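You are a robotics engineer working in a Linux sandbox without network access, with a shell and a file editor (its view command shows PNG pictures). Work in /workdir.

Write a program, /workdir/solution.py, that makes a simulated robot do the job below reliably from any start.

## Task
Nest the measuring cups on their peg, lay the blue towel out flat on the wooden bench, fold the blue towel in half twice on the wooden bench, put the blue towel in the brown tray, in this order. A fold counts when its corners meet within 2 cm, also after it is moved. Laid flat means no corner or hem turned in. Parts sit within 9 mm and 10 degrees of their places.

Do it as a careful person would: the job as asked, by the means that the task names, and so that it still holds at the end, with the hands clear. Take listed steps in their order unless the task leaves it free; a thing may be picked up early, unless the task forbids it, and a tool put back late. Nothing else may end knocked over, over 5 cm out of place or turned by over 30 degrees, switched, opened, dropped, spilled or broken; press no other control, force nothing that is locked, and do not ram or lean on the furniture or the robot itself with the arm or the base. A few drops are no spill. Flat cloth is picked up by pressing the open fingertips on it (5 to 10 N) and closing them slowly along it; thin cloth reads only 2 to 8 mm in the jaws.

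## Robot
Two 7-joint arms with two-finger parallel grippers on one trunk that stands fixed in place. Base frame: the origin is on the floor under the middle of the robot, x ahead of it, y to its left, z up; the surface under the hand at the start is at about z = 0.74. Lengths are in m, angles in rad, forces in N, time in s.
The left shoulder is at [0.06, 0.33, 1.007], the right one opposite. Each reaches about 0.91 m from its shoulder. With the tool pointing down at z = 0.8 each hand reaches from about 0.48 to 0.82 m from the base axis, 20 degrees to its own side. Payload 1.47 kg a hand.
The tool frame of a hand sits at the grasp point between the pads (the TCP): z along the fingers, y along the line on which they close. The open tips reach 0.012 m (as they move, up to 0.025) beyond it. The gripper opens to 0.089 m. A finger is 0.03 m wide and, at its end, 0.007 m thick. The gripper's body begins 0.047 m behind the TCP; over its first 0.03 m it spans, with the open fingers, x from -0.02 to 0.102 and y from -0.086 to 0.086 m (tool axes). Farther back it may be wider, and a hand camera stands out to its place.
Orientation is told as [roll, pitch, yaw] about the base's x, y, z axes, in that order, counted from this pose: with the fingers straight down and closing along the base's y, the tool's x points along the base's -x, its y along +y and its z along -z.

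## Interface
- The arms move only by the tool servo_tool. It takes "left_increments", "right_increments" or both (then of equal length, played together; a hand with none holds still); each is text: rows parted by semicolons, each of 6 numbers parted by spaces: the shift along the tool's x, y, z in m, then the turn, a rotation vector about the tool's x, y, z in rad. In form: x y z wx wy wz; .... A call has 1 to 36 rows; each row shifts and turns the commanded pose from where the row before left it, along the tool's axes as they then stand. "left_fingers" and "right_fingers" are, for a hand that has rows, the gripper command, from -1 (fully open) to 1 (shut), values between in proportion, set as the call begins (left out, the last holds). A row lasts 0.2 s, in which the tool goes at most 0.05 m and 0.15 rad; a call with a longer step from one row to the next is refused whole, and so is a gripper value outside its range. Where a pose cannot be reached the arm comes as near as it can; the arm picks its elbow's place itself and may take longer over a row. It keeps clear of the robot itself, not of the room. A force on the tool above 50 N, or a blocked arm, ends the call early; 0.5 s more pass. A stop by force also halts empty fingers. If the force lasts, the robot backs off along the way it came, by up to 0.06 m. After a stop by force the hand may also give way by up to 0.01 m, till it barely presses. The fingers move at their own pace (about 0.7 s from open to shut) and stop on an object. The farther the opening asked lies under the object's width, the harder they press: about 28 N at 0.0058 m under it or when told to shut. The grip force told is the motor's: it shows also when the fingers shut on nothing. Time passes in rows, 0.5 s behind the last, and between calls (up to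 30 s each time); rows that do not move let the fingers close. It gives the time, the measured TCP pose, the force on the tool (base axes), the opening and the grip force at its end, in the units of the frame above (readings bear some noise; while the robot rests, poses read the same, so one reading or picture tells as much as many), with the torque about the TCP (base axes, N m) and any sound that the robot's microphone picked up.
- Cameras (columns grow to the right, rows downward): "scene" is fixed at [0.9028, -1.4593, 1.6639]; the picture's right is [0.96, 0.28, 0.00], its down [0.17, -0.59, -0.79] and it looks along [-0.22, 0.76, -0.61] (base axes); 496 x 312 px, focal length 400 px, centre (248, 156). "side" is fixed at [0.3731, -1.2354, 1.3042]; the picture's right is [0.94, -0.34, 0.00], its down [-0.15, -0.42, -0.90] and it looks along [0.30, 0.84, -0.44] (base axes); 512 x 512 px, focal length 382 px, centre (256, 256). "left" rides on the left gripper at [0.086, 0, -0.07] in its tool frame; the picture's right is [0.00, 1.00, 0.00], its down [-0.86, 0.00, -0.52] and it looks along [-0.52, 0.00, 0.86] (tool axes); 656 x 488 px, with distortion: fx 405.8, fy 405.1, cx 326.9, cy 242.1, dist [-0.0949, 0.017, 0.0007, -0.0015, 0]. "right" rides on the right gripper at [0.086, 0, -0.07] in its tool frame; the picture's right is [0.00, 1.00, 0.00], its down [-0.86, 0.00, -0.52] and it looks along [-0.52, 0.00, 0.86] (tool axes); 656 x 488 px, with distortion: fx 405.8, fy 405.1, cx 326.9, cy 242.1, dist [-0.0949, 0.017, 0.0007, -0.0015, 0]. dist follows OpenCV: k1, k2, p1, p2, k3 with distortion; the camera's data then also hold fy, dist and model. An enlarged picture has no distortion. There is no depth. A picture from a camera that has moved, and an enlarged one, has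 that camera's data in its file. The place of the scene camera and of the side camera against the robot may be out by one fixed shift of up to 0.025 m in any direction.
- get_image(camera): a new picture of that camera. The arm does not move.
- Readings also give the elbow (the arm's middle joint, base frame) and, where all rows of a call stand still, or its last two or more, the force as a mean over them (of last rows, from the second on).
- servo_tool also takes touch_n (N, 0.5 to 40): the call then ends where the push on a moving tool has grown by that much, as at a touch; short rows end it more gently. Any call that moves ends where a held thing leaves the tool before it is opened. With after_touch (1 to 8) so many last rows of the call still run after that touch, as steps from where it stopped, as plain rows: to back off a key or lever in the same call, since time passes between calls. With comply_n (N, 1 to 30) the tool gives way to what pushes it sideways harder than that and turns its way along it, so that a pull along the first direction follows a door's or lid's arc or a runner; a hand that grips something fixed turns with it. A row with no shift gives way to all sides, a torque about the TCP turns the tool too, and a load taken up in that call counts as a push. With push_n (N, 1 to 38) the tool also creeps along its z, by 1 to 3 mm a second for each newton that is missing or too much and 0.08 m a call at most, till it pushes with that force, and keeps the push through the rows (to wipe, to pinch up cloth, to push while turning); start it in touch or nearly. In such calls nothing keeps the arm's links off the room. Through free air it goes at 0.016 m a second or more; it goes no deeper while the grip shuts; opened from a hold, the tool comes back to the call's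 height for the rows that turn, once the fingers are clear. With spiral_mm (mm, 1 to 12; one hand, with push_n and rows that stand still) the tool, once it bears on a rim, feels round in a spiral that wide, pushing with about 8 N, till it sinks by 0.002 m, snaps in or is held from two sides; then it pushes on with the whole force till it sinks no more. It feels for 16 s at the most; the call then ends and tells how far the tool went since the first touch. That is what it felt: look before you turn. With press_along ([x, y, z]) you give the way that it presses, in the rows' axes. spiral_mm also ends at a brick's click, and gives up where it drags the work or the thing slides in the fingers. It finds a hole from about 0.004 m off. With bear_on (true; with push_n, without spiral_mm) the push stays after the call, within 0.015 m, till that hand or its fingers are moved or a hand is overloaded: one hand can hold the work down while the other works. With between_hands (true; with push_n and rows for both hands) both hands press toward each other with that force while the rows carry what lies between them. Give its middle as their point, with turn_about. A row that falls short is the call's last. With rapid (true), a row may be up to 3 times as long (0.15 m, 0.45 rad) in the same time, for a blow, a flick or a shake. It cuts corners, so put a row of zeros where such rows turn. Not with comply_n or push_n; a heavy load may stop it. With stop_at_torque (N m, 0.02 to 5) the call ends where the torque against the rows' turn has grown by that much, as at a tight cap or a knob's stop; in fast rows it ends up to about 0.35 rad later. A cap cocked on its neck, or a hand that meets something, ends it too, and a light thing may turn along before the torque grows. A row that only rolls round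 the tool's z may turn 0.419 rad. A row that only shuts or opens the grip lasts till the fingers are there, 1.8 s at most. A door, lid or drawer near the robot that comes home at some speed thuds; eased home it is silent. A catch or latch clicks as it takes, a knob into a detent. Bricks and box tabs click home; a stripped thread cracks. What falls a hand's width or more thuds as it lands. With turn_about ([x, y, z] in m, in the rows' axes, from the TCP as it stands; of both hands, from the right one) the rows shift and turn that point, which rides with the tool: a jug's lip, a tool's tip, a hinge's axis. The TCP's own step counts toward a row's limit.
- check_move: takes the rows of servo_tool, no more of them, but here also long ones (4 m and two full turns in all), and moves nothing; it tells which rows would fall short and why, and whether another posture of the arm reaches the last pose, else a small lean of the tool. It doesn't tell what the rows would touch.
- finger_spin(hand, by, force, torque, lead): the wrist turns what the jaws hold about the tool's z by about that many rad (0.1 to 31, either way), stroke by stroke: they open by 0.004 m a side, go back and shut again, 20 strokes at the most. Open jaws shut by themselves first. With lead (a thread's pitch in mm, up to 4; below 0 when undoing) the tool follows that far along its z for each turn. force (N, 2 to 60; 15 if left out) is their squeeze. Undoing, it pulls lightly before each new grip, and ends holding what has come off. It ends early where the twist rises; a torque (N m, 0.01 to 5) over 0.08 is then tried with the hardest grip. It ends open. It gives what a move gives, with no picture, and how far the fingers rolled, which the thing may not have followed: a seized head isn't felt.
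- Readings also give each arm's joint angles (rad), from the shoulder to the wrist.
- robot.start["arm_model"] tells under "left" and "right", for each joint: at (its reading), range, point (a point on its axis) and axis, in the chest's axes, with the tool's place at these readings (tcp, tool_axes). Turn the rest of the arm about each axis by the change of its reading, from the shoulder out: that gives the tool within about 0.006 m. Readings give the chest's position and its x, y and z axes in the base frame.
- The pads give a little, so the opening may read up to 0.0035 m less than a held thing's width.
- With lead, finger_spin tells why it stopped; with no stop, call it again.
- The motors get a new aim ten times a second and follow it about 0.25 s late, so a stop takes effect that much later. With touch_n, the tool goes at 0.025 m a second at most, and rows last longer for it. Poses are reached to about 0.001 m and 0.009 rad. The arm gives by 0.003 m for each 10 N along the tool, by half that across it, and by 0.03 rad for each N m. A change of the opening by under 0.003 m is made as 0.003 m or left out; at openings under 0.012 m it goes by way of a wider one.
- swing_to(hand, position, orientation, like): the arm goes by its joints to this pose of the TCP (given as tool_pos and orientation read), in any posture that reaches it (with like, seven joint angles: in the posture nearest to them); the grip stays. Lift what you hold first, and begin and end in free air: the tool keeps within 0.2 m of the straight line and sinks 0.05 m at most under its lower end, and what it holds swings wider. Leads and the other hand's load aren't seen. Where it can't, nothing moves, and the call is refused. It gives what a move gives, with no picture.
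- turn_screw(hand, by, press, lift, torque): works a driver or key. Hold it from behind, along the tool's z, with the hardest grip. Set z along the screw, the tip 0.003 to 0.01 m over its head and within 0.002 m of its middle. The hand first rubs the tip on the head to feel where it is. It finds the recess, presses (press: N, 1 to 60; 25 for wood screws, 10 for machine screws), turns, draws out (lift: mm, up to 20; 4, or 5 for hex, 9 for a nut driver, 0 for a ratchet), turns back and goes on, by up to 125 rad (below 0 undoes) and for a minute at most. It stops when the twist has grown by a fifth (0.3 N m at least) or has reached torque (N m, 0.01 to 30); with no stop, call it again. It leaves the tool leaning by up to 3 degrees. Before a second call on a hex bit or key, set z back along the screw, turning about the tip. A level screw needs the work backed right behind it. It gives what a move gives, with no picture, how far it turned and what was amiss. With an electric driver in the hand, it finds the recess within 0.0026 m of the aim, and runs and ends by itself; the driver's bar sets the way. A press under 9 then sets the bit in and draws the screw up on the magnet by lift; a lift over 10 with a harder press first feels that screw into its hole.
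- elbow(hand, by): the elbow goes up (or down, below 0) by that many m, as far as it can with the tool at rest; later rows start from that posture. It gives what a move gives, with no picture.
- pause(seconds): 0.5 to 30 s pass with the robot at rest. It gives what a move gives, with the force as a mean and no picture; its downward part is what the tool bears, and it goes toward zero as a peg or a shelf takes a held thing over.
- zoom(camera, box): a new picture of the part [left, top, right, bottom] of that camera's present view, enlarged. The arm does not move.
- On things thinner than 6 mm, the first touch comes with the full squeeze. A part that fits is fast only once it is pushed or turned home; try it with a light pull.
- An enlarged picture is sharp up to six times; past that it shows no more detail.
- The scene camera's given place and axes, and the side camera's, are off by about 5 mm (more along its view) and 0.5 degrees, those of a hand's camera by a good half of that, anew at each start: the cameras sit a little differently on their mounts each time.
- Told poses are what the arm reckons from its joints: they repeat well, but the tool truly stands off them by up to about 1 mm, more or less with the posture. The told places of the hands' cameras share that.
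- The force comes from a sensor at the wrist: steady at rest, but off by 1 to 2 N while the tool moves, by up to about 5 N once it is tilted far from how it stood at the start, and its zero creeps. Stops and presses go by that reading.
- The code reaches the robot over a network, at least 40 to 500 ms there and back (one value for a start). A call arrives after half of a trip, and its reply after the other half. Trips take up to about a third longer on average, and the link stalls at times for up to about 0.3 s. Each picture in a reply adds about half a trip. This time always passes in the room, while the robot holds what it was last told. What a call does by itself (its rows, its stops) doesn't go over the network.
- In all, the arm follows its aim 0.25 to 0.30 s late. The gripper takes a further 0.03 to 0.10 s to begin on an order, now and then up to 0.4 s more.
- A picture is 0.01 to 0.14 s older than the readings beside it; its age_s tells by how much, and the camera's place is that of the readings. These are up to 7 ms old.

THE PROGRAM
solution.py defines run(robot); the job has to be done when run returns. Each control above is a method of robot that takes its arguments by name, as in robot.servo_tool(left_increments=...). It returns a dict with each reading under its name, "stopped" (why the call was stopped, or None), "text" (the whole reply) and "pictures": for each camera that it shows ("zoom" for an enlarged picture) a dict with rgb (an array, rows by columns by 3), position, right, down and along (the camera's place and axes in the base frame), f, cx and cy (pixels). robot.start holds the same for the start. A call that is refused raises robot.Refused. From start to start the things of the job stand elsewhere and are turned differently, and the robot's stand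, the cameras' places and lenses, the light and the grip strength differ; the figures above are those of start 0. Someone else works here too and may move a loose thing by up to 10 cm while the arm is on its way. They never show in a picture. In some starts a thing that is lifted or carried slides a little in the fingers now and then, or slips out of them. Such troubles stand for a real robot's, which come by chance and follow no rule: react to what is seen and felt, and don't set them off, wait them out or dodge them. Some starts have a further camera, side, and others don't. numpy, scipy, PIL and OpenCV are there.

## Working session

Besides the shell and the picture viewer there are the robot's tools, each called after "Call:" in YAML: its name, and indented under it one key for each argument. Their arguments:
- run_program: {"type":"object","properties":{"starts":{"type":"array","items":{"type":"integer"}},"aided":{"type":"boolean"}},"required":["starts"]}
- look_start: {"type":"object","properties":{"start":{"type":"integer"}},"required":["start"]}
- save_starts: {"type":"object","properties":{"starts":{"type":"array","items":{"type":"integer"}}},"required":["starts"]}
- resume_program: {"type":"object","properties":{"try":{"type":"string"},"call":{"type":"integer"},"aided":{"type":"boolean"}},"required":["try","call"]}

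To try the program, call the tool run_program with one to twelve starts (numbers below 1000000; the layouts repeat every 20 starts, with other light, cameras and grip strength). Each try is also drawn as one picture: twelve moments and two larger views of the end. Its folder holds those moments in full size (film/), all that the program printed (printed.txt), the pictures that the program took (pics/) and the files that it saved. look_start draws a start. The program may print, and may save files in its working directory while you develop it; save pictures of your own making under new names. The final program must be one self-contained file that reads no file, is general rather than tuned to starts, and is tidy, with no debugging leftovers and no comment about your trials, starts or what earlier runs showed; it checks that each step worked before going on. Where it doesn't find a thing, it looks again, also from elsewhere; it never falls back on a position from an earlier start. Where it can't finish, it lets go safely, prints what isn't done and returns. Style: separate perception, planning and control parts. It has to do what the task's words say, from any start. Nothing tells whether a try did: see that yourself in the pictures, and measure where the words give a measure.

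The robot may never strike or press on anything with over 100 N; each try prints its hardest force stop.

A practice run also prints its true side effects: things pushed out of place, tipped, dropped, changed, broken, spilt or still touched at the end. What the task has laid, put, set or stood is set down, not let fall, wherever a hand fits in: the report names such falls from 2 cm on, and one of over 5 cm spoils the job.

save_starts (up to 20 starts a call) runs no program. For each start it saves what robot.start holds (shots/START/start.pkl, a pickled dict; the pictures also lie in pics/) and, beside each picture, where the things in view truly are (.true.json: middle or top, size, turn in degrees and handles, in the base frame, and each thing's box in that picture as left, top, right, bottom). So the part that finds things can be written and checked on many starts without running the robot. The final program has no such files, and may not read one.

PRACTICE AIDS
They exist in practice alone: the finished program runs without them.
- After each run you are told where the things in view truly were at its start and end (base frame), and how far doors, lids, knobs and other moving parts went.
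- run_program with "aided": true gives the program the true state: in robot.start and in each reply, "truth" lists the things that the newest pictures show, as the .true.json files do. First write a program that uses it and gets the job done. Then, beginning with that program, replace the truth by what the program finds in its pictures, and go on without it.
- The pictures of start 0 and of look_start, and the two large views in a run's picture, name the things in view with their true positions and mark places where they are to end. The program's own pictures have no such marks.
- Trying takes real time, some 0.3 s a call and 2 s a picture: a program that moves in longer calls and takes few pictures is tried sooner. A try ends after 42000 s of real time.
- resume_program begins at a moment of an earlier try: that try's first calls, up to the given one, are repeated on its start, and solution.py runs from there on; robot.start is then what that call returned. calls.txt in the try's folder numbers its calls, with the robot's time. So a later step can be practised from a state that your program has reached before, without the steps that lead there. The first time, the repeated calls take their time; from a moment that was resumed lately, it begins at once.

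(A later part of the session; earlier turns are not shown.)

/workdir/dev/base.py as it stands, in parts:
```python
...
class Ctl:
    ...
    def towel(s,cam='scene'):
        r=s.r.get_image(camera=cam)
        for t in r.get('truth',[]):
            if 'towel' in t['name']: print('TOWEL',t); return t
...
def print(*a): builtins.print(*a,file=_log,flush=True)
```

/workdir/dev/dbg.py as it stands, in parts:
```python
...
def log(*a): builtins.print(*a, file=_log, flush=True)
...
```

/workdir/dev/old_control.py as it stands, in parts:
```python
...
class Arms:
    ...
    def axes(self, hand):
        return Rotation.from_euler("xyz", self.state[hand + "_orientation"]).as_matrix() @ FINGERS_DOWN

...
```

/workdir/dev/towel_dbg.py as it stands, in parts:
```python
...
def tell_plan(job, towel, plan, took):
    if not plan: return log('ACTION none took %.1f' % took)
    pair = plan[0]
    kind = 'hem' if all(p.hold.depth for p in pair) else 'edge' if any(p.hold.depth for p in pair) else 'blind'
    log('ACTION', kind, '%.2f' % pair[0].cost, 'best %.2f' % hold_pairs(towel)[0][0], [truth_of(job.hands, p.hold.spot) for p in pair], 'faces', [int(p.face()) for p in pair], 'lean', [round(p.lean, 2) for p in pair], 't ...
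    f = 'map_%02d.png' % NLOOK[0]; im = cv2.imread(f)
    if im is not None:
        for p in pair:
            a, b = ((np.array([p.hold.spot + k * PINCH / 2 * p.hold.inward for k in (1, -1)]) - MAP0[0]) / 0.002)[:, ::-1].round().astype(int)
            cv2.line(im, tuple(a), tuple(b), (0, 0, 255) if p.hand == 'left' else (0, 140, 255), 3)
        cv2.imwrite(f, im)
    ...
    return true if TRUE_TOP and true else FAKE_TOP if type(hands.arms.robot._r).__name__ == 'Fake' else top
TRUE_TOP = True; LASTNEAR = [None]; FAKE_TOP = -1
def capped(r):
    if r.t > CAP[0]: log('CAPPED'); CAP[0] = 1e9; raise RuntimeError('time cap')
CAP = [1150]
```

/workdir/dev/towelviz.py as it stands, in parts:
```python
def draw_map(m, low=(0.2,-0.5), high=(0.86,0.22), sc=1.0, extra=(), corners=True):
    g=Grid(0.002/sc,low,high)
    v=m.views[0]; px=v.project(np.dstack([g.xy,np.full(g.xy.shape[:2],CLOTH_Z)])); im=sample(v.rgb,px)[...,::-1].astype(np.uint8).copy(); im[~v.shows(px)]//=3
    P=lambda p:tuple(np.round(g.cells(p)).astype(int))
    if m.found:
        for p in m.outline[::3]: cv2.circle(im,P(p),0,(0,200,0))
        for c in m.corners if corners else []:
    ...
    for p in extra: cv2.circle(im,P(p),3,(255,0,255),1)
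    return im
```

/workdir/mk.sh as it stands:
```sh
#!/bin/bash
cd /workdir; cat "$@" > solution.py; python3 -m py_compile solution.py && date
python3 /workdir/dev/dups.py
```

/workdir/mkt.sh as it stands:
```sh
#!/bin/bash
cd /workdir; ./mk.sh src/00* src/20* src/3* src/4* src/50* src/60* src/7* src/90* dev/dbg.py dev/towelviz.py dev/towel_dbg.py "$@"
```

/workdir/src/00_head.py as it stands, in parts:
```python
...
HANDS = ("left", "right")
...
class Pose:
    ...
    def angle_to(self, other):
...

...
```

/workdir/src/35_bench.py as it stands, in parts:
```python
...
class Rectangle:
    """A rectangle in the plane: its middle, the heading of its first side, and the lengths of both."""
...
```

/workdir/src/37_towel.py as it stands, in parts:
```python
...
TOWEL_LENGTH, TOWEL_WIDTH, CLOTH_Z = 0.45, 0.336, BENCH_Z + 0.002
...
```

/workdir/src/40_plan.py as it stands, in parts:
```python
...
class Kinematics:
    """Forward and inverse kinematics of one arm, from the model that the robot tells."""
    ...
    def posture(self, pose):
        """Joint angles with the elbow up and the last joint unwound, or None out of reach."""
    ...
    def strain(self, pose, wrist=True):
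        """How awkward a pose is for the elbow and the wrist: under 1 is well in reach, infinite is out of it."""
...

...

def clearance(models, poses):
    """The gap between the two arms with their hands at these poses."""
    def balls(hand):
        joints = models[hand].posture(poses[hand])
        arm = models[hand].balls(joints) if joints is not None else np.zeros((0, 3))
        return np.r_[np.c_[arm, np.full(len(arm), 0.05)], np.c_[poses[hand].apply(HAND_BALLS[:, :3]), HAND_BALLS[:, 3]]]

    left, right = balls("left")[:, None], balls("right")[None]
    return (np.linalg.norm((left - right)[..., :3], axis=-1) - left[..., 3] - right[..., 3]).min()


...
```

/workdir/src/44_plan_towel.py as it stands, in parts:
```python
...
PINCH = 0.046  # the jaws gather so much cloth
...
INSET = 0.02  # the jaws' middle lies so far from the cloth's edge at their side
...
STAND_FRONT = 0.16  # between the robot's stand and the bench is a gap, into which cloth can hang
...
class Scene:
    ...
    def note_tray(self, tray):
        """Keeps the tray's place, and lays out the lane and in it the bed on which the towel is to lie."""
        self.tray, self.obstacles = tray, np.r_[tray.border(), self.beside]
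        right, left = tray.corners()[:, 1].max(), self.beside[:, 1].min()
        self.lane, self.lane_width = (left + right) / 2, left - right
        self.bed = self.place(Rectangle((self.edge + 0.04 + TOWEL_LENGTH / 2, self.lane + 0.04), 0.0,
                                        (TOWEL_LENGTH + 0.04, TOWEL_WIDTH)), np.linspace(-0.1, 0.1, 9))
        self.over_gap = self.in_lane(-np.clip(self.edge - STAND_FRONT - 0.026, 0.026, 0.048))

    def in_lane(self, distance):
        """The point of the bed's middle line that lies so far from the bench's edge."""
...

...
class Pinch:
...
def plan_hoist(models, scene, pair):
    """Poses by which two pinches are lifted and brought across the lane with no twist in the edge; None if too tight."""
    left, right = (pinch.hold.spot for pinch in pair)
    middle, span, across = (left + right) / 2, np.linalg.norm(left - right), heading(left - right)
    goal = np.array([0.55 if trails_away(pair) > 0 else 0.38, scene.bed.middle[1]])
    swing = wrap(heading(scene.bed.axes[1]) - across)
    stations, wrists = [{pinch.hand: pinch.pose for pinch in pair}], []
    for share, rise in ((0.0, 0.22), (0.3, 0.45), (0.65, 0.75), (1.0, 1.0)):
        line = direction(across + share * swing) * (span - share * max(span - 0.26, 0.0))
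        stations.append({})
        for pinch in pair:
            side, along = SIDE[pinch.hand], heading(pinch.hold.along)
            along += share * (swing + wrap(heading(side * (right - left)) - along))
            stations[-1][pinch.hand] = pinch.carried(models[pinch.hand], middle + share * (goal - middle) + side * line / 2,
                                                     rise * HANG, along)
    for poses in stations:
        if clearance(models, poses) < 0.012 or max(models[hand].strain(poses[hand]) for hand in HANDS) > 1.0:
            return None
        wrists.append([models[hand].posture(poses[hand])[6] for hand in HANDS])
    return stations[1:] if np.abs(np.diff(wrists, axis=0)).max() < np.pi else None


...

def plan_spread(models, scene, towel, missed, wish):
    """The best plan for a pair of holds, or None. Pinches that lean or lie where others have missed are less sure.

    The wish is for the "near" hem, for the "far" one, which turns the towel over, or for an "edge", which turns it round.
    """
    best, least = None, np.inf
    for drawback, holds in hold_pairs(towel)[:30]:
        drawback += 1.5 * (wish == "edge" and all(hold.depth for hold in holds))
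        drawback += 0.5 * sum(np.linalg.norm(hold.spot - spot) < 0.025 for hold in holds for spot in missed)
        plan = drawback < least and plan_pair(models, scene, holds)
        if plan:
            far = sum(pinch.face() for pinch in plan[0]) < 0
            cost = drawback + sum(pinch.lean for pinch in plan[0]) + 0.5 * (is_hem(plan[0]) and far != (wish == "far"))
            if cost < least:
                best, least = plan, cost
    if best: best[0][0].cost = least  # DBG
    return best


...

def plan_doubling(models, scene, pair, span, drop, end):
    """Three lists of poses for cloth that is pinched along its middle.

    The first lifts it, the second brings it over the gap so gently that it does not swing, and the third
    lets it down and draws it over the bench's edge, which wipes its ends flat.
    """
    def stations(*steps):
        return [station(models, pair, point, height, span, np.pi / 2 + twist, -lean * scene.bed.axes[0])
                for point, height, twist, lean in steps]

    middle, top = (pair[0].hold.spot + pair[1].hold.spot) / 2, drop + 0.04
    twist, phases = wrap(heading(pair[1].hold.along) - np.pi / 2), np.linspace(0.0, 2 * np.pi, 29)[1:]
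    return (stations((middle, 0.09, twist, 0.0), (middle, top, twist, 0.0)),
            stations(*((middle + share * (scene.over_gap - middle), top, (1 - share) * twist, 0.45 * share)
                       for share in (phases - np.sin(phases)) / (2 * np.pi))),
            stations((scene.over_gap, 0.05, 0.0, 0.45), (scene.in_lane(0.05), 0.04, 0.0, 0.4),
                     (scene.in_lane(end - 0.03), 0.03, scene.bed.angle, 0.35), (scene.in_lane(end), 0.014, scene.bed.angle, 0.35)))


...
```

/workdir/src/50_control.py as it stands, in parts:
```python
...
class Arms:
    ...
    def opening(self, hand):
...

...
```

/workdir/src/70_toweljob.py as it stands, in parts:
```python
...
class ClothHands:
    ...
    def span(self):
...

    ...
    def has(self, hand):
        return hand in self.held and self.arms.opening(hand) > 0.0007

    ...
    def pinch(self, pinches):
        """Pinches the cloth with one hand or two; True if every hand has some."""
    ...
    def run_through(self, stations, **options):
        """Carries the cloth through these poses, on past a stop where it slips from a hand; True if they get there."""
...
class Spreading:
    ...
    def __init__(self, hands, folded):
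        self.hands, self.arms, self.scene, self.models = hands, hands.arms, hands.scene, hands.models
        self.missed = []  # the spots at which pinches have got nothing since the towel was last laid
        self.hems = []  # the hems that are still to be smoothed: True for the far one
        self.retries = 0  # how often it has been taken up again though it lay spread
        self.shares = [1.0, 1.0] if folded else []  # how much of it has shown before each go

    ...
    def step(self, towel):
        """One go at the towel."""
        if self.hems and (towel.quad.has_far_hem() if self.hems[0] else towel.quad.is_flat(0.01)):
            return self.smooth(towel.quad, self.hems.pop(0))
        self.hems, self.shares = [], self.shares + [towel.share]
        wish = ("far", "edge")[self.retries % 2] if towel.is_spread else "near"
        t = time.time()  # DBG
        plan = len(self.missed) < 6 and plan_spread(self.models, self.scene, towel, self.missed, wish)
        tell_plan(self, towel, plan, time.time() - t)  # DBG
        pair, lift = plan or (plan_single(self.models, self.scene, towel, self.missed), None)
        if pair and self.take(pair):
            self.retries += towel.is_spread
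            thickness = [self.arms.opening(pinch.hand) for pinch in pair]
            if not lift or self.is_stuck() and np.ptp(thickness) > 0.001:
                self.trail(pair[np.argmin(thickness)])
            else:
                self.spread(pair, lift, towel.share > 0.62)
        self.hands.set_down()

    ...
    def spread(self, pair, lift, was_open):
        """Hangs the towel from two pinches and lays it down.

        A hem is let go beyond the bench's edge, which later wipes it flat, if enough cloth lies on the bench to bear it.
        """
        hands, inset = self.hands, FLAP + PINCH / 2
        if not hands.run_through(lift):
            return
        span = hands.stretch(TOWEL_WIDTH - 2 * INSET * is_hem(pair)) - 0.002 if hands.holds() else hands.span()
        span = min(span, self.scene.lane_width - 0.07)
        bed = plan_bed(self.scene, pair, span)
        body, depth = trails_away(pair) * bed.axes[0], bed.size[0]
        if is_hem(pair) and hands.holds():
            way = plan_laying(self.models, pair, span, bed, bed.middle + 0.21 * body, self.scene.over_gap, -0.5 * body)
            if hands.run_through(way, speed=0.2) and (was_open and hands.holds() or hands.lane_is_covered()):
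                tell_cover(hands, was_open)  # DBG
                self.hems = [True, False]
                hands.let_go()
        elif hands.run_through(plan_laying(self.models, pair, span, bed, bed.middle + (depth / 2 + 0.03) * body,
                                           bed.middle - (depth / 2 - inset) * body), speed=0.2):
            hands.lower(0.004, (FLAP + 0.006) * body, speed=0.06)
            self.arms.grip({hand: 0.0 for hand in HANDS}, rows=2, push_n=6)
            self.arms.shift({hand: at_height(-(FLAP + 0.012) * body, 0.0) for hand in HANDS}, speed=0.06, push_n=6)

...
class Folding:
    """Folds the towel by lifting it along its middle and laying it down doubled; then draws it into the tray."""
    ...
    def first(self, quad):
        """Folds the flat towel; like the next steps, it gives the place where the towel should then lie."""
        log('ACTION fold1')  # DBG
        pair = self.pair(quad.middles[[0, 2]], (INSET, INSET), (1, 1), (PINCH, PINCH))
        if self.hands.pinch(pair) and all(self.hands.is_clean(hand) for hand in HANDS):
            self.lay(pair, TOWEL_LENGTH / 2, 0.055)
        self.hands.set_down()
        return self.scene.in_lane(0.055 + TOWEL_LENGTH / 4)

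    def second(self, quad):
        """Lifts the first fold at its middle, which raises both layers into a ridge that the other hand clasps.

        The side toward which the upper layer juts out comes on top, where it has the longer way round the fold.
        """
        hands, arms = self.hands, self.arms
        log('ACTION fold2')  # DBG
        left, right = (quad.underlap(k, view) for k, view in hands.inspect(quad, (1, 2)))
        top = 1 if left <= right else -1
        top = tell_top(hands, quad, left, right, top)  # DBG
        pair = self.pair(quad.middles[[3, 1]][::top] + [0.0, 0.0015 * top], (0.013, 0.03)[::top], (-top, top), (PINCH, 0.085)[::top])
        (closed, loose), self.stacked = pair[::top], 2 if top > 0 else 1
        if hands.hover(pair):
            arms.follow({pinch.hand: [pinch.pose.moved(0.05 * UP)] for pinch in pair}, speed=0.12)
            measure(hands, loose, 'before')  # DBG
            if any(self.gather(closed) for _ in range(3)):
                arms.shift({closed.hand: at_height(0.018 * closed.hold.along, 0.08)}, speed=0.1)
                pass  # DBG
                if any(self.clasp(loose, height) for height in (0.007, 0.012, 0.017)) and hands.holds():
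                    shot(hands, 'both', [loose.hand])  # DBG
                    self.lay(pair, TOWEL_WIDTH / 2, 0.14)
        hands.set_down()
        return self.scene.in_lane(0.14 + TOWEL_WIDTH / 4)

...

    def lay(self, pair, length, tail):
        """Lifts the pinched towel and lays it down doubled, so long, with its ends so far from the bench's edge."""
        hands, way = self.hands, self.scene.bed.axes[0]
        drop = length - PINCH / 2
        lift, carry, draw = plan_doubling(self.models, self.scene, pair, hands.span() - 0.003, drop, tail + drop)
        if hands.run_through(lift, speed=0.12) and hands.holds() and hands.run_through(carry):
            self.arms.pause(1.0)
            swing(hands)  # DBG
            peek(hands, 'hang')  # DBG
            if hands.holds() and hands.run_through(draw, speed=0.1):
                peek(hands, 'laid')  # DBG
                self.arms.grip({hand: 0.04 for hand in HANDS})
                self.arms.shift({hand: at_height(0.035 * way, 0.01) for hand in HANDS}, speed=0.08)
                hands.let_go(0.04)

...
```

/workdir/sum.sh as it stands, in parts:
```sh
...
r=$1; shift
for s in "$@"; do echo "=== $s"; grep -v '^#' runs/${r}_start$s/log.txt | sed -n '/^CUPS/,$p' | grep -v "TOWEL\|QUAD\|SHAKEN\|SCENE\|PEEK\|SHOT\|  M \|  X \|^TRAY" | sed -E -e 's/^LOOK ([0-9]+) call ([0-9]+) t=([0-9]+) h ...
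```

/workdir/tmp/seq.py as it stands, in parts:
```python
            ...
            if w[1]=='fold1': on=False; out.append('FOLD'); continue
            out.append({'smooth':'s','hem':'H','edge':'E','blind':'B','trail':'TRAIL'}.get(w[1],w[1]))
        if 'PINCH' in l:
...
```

```bash
cd /workdir; python3 - <<'E'
import re
def sub(f,a,b,n=1):
    s=open(f).read(); assert s.count(a)>=1,(f,a); assert n!=1 or s.count(a)==1,(f,a,s.count(a)); open(f,'w').write(s.replace(a,b))
P='src/44_plan_towel.py'; J='src/70_toweljob.py'; K='src/40_plan.py'
sub(P,"self.over_gap = self.in_lane(-np.clip(self.edge - STAND_FRONT - 0.026, 0.026, 0.048))","self.over_gap = self.in_lane(max(STAND_FRONT + 0.018 - self.edge, -0.05))")
sub(P,"def plan_doubling(models, scene, pair, span, drop, end):","def plan_doubling(models, scene, pair, span, drop, start, end):")
sub(P,"The first lifts it, the second brings it over the gap so gently that it does not swing, and the third\n    lets it down and draws it over the bench's edge, which wipes its ends flat.",
 "The first lifts it, the second brings it to the start so gently that it does not swing, and the third\n    lets it down into the gap and draws it over the bench's edge, which wipes its ends flat.")
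sub(P,"(middle + share * (scene.over_gap - middle), top,","(middle + share * (start - middle), top,")
sub(P,"stations((scene.over_gap, 0.05, 0.0, 0.45), (scene.in_lane(0.05), 0.04, 0.0, 0.4),","stations((start, 0.095, 0.0, 0.45), (scene.in_lane(0.0), 0.05, 0.0, 0.45), (scene.in_lane(0.05), 0.04, 0.0, 0.4),")
sub(J,"self.lay(pair, TOWEL_LENGTH / 2, 0.055)","self.lay(pair, TOWEL_LENGTH / 2, self.scene.over_gap, 0.055)")
sub(J,"self.lay(pair, TOWEL_WIDTH / 2, 0.14)","self.lay(pair, TOWEL_WIDTH / 2, self.scene.in_lane(-0.055), 0.14)")
sub(J,"def lay(self, pair, length, tail):\n        \"\"\"Lifts the pinched towel and lays it down doubled, so long, with its ends so far from the bench's edge.\"\"\"",
 "def lay(self, pair, length, start, tail):\n        \"\"\"Lifts the pinched towel and lays it doubled, so long, from a start on, its ends so far from the bench's edge.\"\"\"")
sub(J,"hands.span() - 0.003, drop, tail + drop)","hands.span() - 0.003, drop, start, tail + drop)")
# clearance
sub(K,"def clearance(models, poses):","def clearance(models, poses, arm_radius=0.05):")
sub(K,"np.full(len(arm), 0.05)]","np.full(len(arm), arm_radius)]")
sub(P,"if clearance(models, poses) < 0.012 or","if clearance(models, poses, 0.042) < 0.012 or")
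# rut
sub(P,'''def plan_spread(models, scene, towel, missed, wish):
    """The best plan for a pair of holds, or None. Pinches that lean or lie where others have missed are less sure.

    The wish is for the "near" hem, for the "far" one, which turns the towel over, or for an "edge", which turns it round.
    """''','''def kind_of(holds):
    """A number that tells a hem, a part of a hem, a long edge and an unknown edge apart."""
    return sum(hold.depth for hold in holds)


def plan_spread(models, scene, towel, missed, rut, wish):
    """The best plan for a pair of holds, or None. Pinches that lean or lie where others have missed are less sure.

    The rut tells how often in a row one kind of pair has been taken. The wish is for the "near" hem,
    for the "far" one, which turns the towel over, or for an "edge", which turns it round.
    """''')
sub(P,'''drawback += 1.5 * (wish == "edge" and all(hold.depth for hold in holds))''','''drawback += 1.5 * (wish == "edge" and all(hold.depth for hold in holds)) + 0.1 * rut.get(kind_of(holds), 0) ** 2''')
sub(J,"plan_spread(self.models, self.scene, towel, self.missed, wish)","plan_spread(self.models, self.scene, towel, self.missed, self.rut, wish)")
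sub(J,"        self.hems = []  # the hems","        self.rut = {}  # the last kind of go, and how often in a row it has been taken\n        self.hems = []  # the hems")
sub(J,"""            self.retries += towel.is_spread
""","""            kind = kind_of(pinch.hold for pinch in pair)
            self.rut, self.retries = {kind: self.rut.get(kind, 0) + 1}, self.retries + towel.is_spread
""")
sub(J,"""        if not hands.run_through(lift):
            return
""","""        if not hands.run_through(lift):
            self.missed = [pinch.hold.spot for pinch in pair]
            log('  LIFT SHORT')  # DBG
            return
""")
sub(J,"self.arms.opening(hand) > 0.0007","self.arms.opening(hand) > 0.0011")
sub('dev/towel_dbg.py',"TRUE_TOP = True","TRUE_TOP = False")
sub('dev/towel_dbg.py',"CAP = [1150]","CAP = [1500]")
sub('dev/towel_dbg.py',"'edge' if any(p.hold.depth for p in pair) else 'blind'","'part' if any(p.hold.depth > 0.4 for p in pair) else 'edge' if any(p.hold.depth for p in pair) else 'blind'")
sub('tmp/seq.py',"'edge':'E',","'edge':'E','part':'P',")
E
cat tmp/easetest.py; grep -n "0.0007\|opening(hand) >" src/*.py; grep -hE '^  PINCH' runs/04[24]_start*/log.txt | grep -oE "': [0-9.]+" | awk '{print $2}' | sort | uniq -c | head -24
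```

```text
import sys,glob,pickle,time
for f in sorted(glob.glob('/workdir/src/[0-7]*')): exec(open(f).read())
np.set_printoptions(precision=2,suppress=True,linewidth=220)
start=pickle.load(open('/workdir/shots/1/start.pkl','rb')); models={h:Kinematics(start,h) for h in HANDS}
class S(Scene):
    def __init__(s,edge,y,ang):
        s.edge=edge; s.bed=Rectangle((edge+0.265,y),ang,(0.49,0.336)); s.over_gap=s.in_lane(-np.clip(edge-STAND_FRONT-0.026,0.026,0.048))
for edge in (0.216,0.266):
  for y in (-0.14,-0.05,0.05):
    sc=S(edge,y,0.0)
    for name in ('f1','f2','f2m'):
        if name=='f1':
            c=sc.in_lane(0.265); pair=Folding.pair(np.array([c+[0,0.168],c-[0,0.168]]),(INSET,INSET),(1,1),(PINCH,PINCH)); L,tail=0.225,0.055
        else:
            top=1 if name=='f2' else -1
            pair=Folding.pair(np.array([sc.in_lane(0.28),sc.in_lane(0.055)])[::top],(0.013,0.03)[::top],(-top,top),(PINCH,0.085)[::top]); L,tail=0.168,0.14
        span=np.linalg.norm(pair[0].hold.spot-pair[1].hold.spot); t=time.time()
        lift,carry,draw=plan_doubling(models,sc,pair,span,L-0.023,tail+L-0.023); t=time.time()-t
        st=[lift[-1]]+carry
        turnrow=max(a[h].angle_to(b[h]) for a,b in zip(st,st[1:]) for h in HANDS)
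        allst=[{p.hand:p.pose for p in pair}]+lift+carry+draw
        print(edge,y,name,'t%.1f'%t,'turn/row %.3f'%turnrow,'strain',[round(max(models[h].strain(s[h]) for s in allst),2) for h in HANDS],'clear %.3f'%min(clearance(models,s) for s in allst),'lean end',[round(float(np.arccos(-carry[-1][h].axes[2,2])),2) for h in HANDS])
print()
for edge,y in ((0.216,-0.1),(0.266,-0.1)):
    sc=S(edge,y,0.0); top=-1
    pair=Folding.pair(np.array([sc.in_lane(0.28),sc.in_lane(0.055)])[::top],(0.013,0.03)[::top],(-top,top),(PINCH,0.085)[::top]); L,tail=0.168,0.14
    span=np.linalg.norm(pair[0].hold.spot-pair[1].hold.spot)
    lift,carry,draw=plan_doubling(models,sc,pair,span,L-0.023,tail+L-0.023)
    allst=[{p.hand:p.pose.moved(0.11*UP) for p in pair},{p.hand:p.pose for p in pair},{'left':pair[0].pose,'right':pair[1].pose.moved([-0.018,0,0.08])}]+lift+carry[3::4]+draw
    for s in allst:
        B={}
        for h in HANDS:
            arm=models[h].balls(models[h].posture(s[h])); B[h]=np.r_[np.c_[arm,np.full(len(arm),0.05)],np.c_[s[h].apply(HAND_BALLS[:,:3]),HAND_BALLS[:,3]]]
        d=np.linalg.norm((B['left'][:,None]-B['right'][None])[...,:3],axis=-1)-B['left'][:,None,3]-B['right'][None,:,3]; i,j=np.unravel_index(d.argmin(),d.shape)
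        print('%.3f'%d.min(),i,len(B['left']),B['left'][i],j,B['right'][j])
src/70_toweljob.py:57:        return hand in self.held and self.arms.opening(hand) > 0.0011
     27 0.0
      3 0.0007
      3 0.0008
      1 0.001
      1 0.0013
      3 0.0015
      6 0.0016
      2 0.0017
      1 0.0018
     25 0.0019
     56 0.002
     10 0.0021
     13 0.0022
     25 0.0023
    101 0.0024
     37 0.0025
     43 0.0026
    122 0.0027
    115 0.0028
     88 0.0029
     35 0.003
     10 0.0031
     68 0.0032
     25 0.0033
```

```bash
cd /workdir; cat > tmp/easetest.py <<'E'
import sys,glob,pickle,time
for f in sorted(glob.glob('/workdir/src/[0-7]*')): exec(open(f).read())
np.set_printoptions(precision=2,suppress=True,linewidth=220)
start=pickle.load(open('/workdir/shots/1/start.pkl','rb')); models={h:Kinematics(start,h) for h in HANDS}
class S(Scene):
    def __init__(s,edge,y,ang):
        s.edge=edge; s.bed=Rectangle((edge+0.265,y),ang,(0.49,0.336)); s.over_gap=s.in_lane(max(STAND_FRONT+0.018-edge,-0.05))
for edge in (0.204,0.216,0.266):
  for y in (-0.16,-0.05,0.05):
    sc=S(edge,y,0.0)
    for name in ('f1','f2','f2m'):
        if name=='f1':
            c=sc.in_lane(0.265); pair=Folding.pair(np.array([c+[0,0.168],c-[0,0.168]]),(INSET,INSET),(1,1),(PINCH,PINCH)); L,tail,st0=0.225,0.055,sc.over_gap
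        else:
            top=1 if name=='f2' else -1
            pair=Folding.pair(np.array([sc.in_lane(0.28),sc.in_lane(0.055)])[::top],(0.013,0.03)[::top],(-top,top),(PINCH,0.085)[::top]); L,tail,st0=0.168,0.14,sc.in_lane(-0.055)
        span=np.linalg.norm(pair[0].hold.spot-pair[1].hold.spot); t=time.time()
        lift,carry,draw=plan_doubling(models,sc,pair,span,L-0.023,st0,tail+L-0.023); t=time.time()-t
        st=[lift[-1]]+carry
        turnrow=max(a[h].angle_to(b[h]) for a,b in zip(st,st[1:]) for h in HANDS)
        allst=[{p.hand:p.pose for p in pair}]+lift+carry+draw
        print(edge,y,name,'t%.1f'%t,'turn/row %.3f'%turnrow,'strain',[round(max(models[h].strain(s[h]) for s in allst),2) for h in HANDS],'clear %.3f'%min(clearance(models,s) for s in allst),'lean',[[round(float(np.arccos(-s[h].axes[2,2])),2) for s in [carry[-1]]+draw[:3]] for h in HANDS], 'q4',[round(max(models[h].posture(s[h])[3] for s in allst),2) for h in HANDS])
E
python3 tmp/easetest.py 2>&1 | sed 's/np.float64//g'; grep -n "FAKE_TOP" dev/*.py | cut -c1-160
```

```text
0.204 -0.16 f1 t0.1 turn/row 0.032 strain [(0.57), (0.93)] clear 0.060 lean [[0.45, 0.45, 0.45, 0.4], [0.45, 0.45, 0.45, 0.4]] q4 [(2.38), (2.93)]
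0.204 -0.16 f2 t0.1 turn/row 0.116 strain [(0.91), (0.94)] clear 0.023 lean [[0.45, 0.45, 0.45, 0.4], [0.45, 0.49, 0.45, 0.4]] q4 [(2.26), (2.95)]
0.204 -0.16 f2m t0.1 turn/row 0.116 strain [(0.49), (0.94)] clear -0.022 lean [[0.45, 0.45, 0.45, 0.4], [0.45, 0.49, 0.45, 0.4]] q4 [(2.26), (2.95)]
0.204 -0.05 f1 t0.1 turn/row 0.032 strain [(0.75), (0.87)] clear 0.060 lean [[0.45, 0.45, 0.45, 0.4], [0.45, 0.45, 0.45, 0.4]] q4 [(2.66), (2.84)]
0.204 -0.05 f2 t0.1 turn/row 0.116 strain [(0.87), (0.86)] clear 0.026 lean [[0.45, 0.45, 0.45, 0.4], [0.45, 0.45, 0.45, 0.4]] q4 [(2.58), (2.82)]
0.204 -0.05 f2m t0.1 turn/row 0.116 strain [(0.7), (0.86)] clear 0.008 lean [[0.45, 0.45, 0.45, 0.4], [0.45, 0.45, 0.45, 0.4]] q4 [(2.58), (2.82)]
0.204 0.05 f1 t0.1 turn/row 0.032 strain [(0.87), (0.75)] clear 0.060 lean [[0.45, 0.45, 0.45, 0.4], [0.45, 0.45, 0.45, 0.4]] q4 [(2.84), (2.66)]
0.204 0.05 f2 t0.1 turn/row 0.116 strain [(0.86), (0.7)] clear 0.008 lean [[0.45, 0.45, 0.45, 0.4], [0.45, 0.45, 0.45, 0.4]] q4 [(2.82), (2.58)]
0.204 0.05 f2m t0.1 turn/row 0.116 strain [(0.86), (0.87)] clear 0.026 lean [[0.45, 0.45, 0.45, 0.4], [0.45, 0.45, 0.45, 0.4]] q4 [(2.82), (2.58)]
0.216 -0.16 f1 t0.1 turn/row 0.032 strain [(0.57), (0.93)] clear 0.060 lean [[0.45, 0.45, 0.45, 0.4], [0.45, 0.45, 0.45, 0.4]] q4 [(2.38), (2.93)]
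0.216 -0.16 f2 t0.1 turn/row 0.116 strain [(0.9), (0.94)] clear 0.027 lean [[0.45, 0.45, 0.45, 0.4], [0.45, 0.45, 0.45, 0.4]] q4 [(2.23), (2.95)]
0.216 -0.16 f2m t0.1 turn/row 0.116 strain [(0.48), (0.94)] clear -0.024 lean [[0.45, 0.45, 0.45, 0.4], [0.45, 0.45, 0.45, 0.4]] q4 [(2.23), (2.95)]
0.216 -0.05 f1 t0.1 turn/row 0.032 strain [(0.75), (0.87)] clear 0.060 lean [[0.45, 0.45, 0.45, 0.4], [0.45, 0.45, 0.45, 0.4]] q4 [(2.66), (2.84)]
0.216 -0.05 f2 t0.1 turn/row 0.116 strain [(0.86), (0.84)] clear 0.024 lean [[0.45, 0.45, 0.45, 0.4], [0.45, 0.45, 0.45, 0.4]] q4 [(2.56), (2.79)]
0.216 -0.05 f2m t0.1 turn/row 0.116 strain [(0.69), (0.84)] clear 0.005 lean [[0.45, 0.45, 0.45, 0.4], [0.45, 0.45, 0.45, 0.4]] q4 [(2.56), (2.79)]
0.216 0.05 f1 t0.1 turn/row 0.032 strain [(0.87), (0.75)] clear 0.060 lean [[0.45, 0.45, 0.45, 0.4], [0.45, 0.45, 0.45, 0.4]] q4 [(2.84), (2.66)]
0.216 0.05 f2 t0.1 turn/row 0.116 strain [(0.84), (0.69)] clear 0.005 lean [[0.45, 0.45, 0.45, 0.4], [0.45, 0.45, 0.45, 0.4]] q4 [(2.79), (2.56)]
0.216 0.05 f2m t0.1 turn/row 0.116 strain [(0.84), (0.86)] clear 0.024 lean [[0.45, 0.45, 0.45, 0.4], [0.45, 0.45, 0.45, 0.4]] q4 [(2.79), (2.56)]
0.266 -0.16 f1 t0.1 turn/row 0.032 strain [(0.51), (0.86)] clear 0.060 lean [[0.45, 0.45, 0.45, 0.4], [0.45, 0.45, 0.45, 0.4]] q4 [(2.29), (2.82)]
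0.266 -0.16 f2 t0.1 turn/row 0.116 strain [(0.88), (0.85)] clear 0.027 lean [[0.45, 0.45, 0.45, 0.4], [0.45, 0.45, 0.45, 0.4]] q4 [(2.13), (2.81)]
0.266 -0.16 f2m t0.1 turn/row 0.116 strain [(0.82), (0.85)] clear -0.031 lean [[0.45, 0.45, 0.45, 0.4], [0.45, 0.45, 0.45, 0.4]] q4 [(2.13), (2.81)]
0.266 -0.05 f1 t0.1 turn/row 0.032 strain [(0.69), (0.8)] clear 0.060 lean [[0.45, 0.45, 0.45, 0.4], [0.45, 0.45, 0.45, 0.4]] q4 [(2.56), (2.74)]
0.266 -0.05 f2 t0.1 turn/row 0.116 strain [(0.83), (0.75)] clear 0.017 lean [[0.45, 0.45, 0.45, 0.4], [0.45, 0.45, 0.45, 0.4]] q4 [(2.45), (2.66)]
0.266 -0.05 f2m t0.1 turn/row 0.116 strain [(0.61), (0.77)] clear -0.004 lean [[0.45, 0.45, 0.45, 0.4], [0.45, 0.45, 0.45, 0.4]] q4 [(2.45), (2.66)]
0.266 0.05 f1 t0.1 turn/row 0.032 strain [(0.8), (0.69)] clear 0.060 lean [[0.45, 0.45, 0.45, 0.4], [0.45, 0.45, 0.45, 0.4]] q4 [(2.74), (2.56)]
0.266 0.05 f2 t0.1 turn/row 0.116 strain [(0.77), (0.61)] clear -0.004 lean [[0.45, 0.45, 0.45, 0.4], [0.45, 0.45, 0.45, 0.4]] q4 [(2.66), (2.45)]
0.266 0.05 f2m t0.1 turn/row 0.116 strain [(0.75), (0.83)] clear 0.017 lean [[0.45, 0.45, 0.45, 0.4], [0.45, 0.45, 0.45, 0.4]] q4 [(2.66), (2.45)]
dev/fake.py:40:        t=[Rectangle((0.5,-0.03),0.2,(0.42,0.33)),Rectangle((0.36,-0.03),0,(0.45,0.336)),Rectangle((0.48,-0.03),0,(0.45,0.336)),Rectangle((0.39,-
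dev/fake.py:46:FAKE_TOP=int(sys.argv[1]) if sys.argv[1:] else 1
dev/towel_dbg.py:148:    return true if TRUE_TOP and true else FAKE_TOP if type(hands.arms.robot._r).__name__ == 'Fake' else top
dev/towel_dbg.py:149:TRUE_TOP = False; LASTNEAR = [None]; FAKE_TOP = -1
```

```bash
cd /workdir; ./mkt.sh dev/empty.py; python3 dev/fake.py 1 | tail -2; python3 dev/fake.py -1 | tail -2; rm -rf src_bak_046; cp -r src src_bak_046
```

```text
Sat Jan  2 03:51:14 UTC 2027
The job is done.
The job is done.
```

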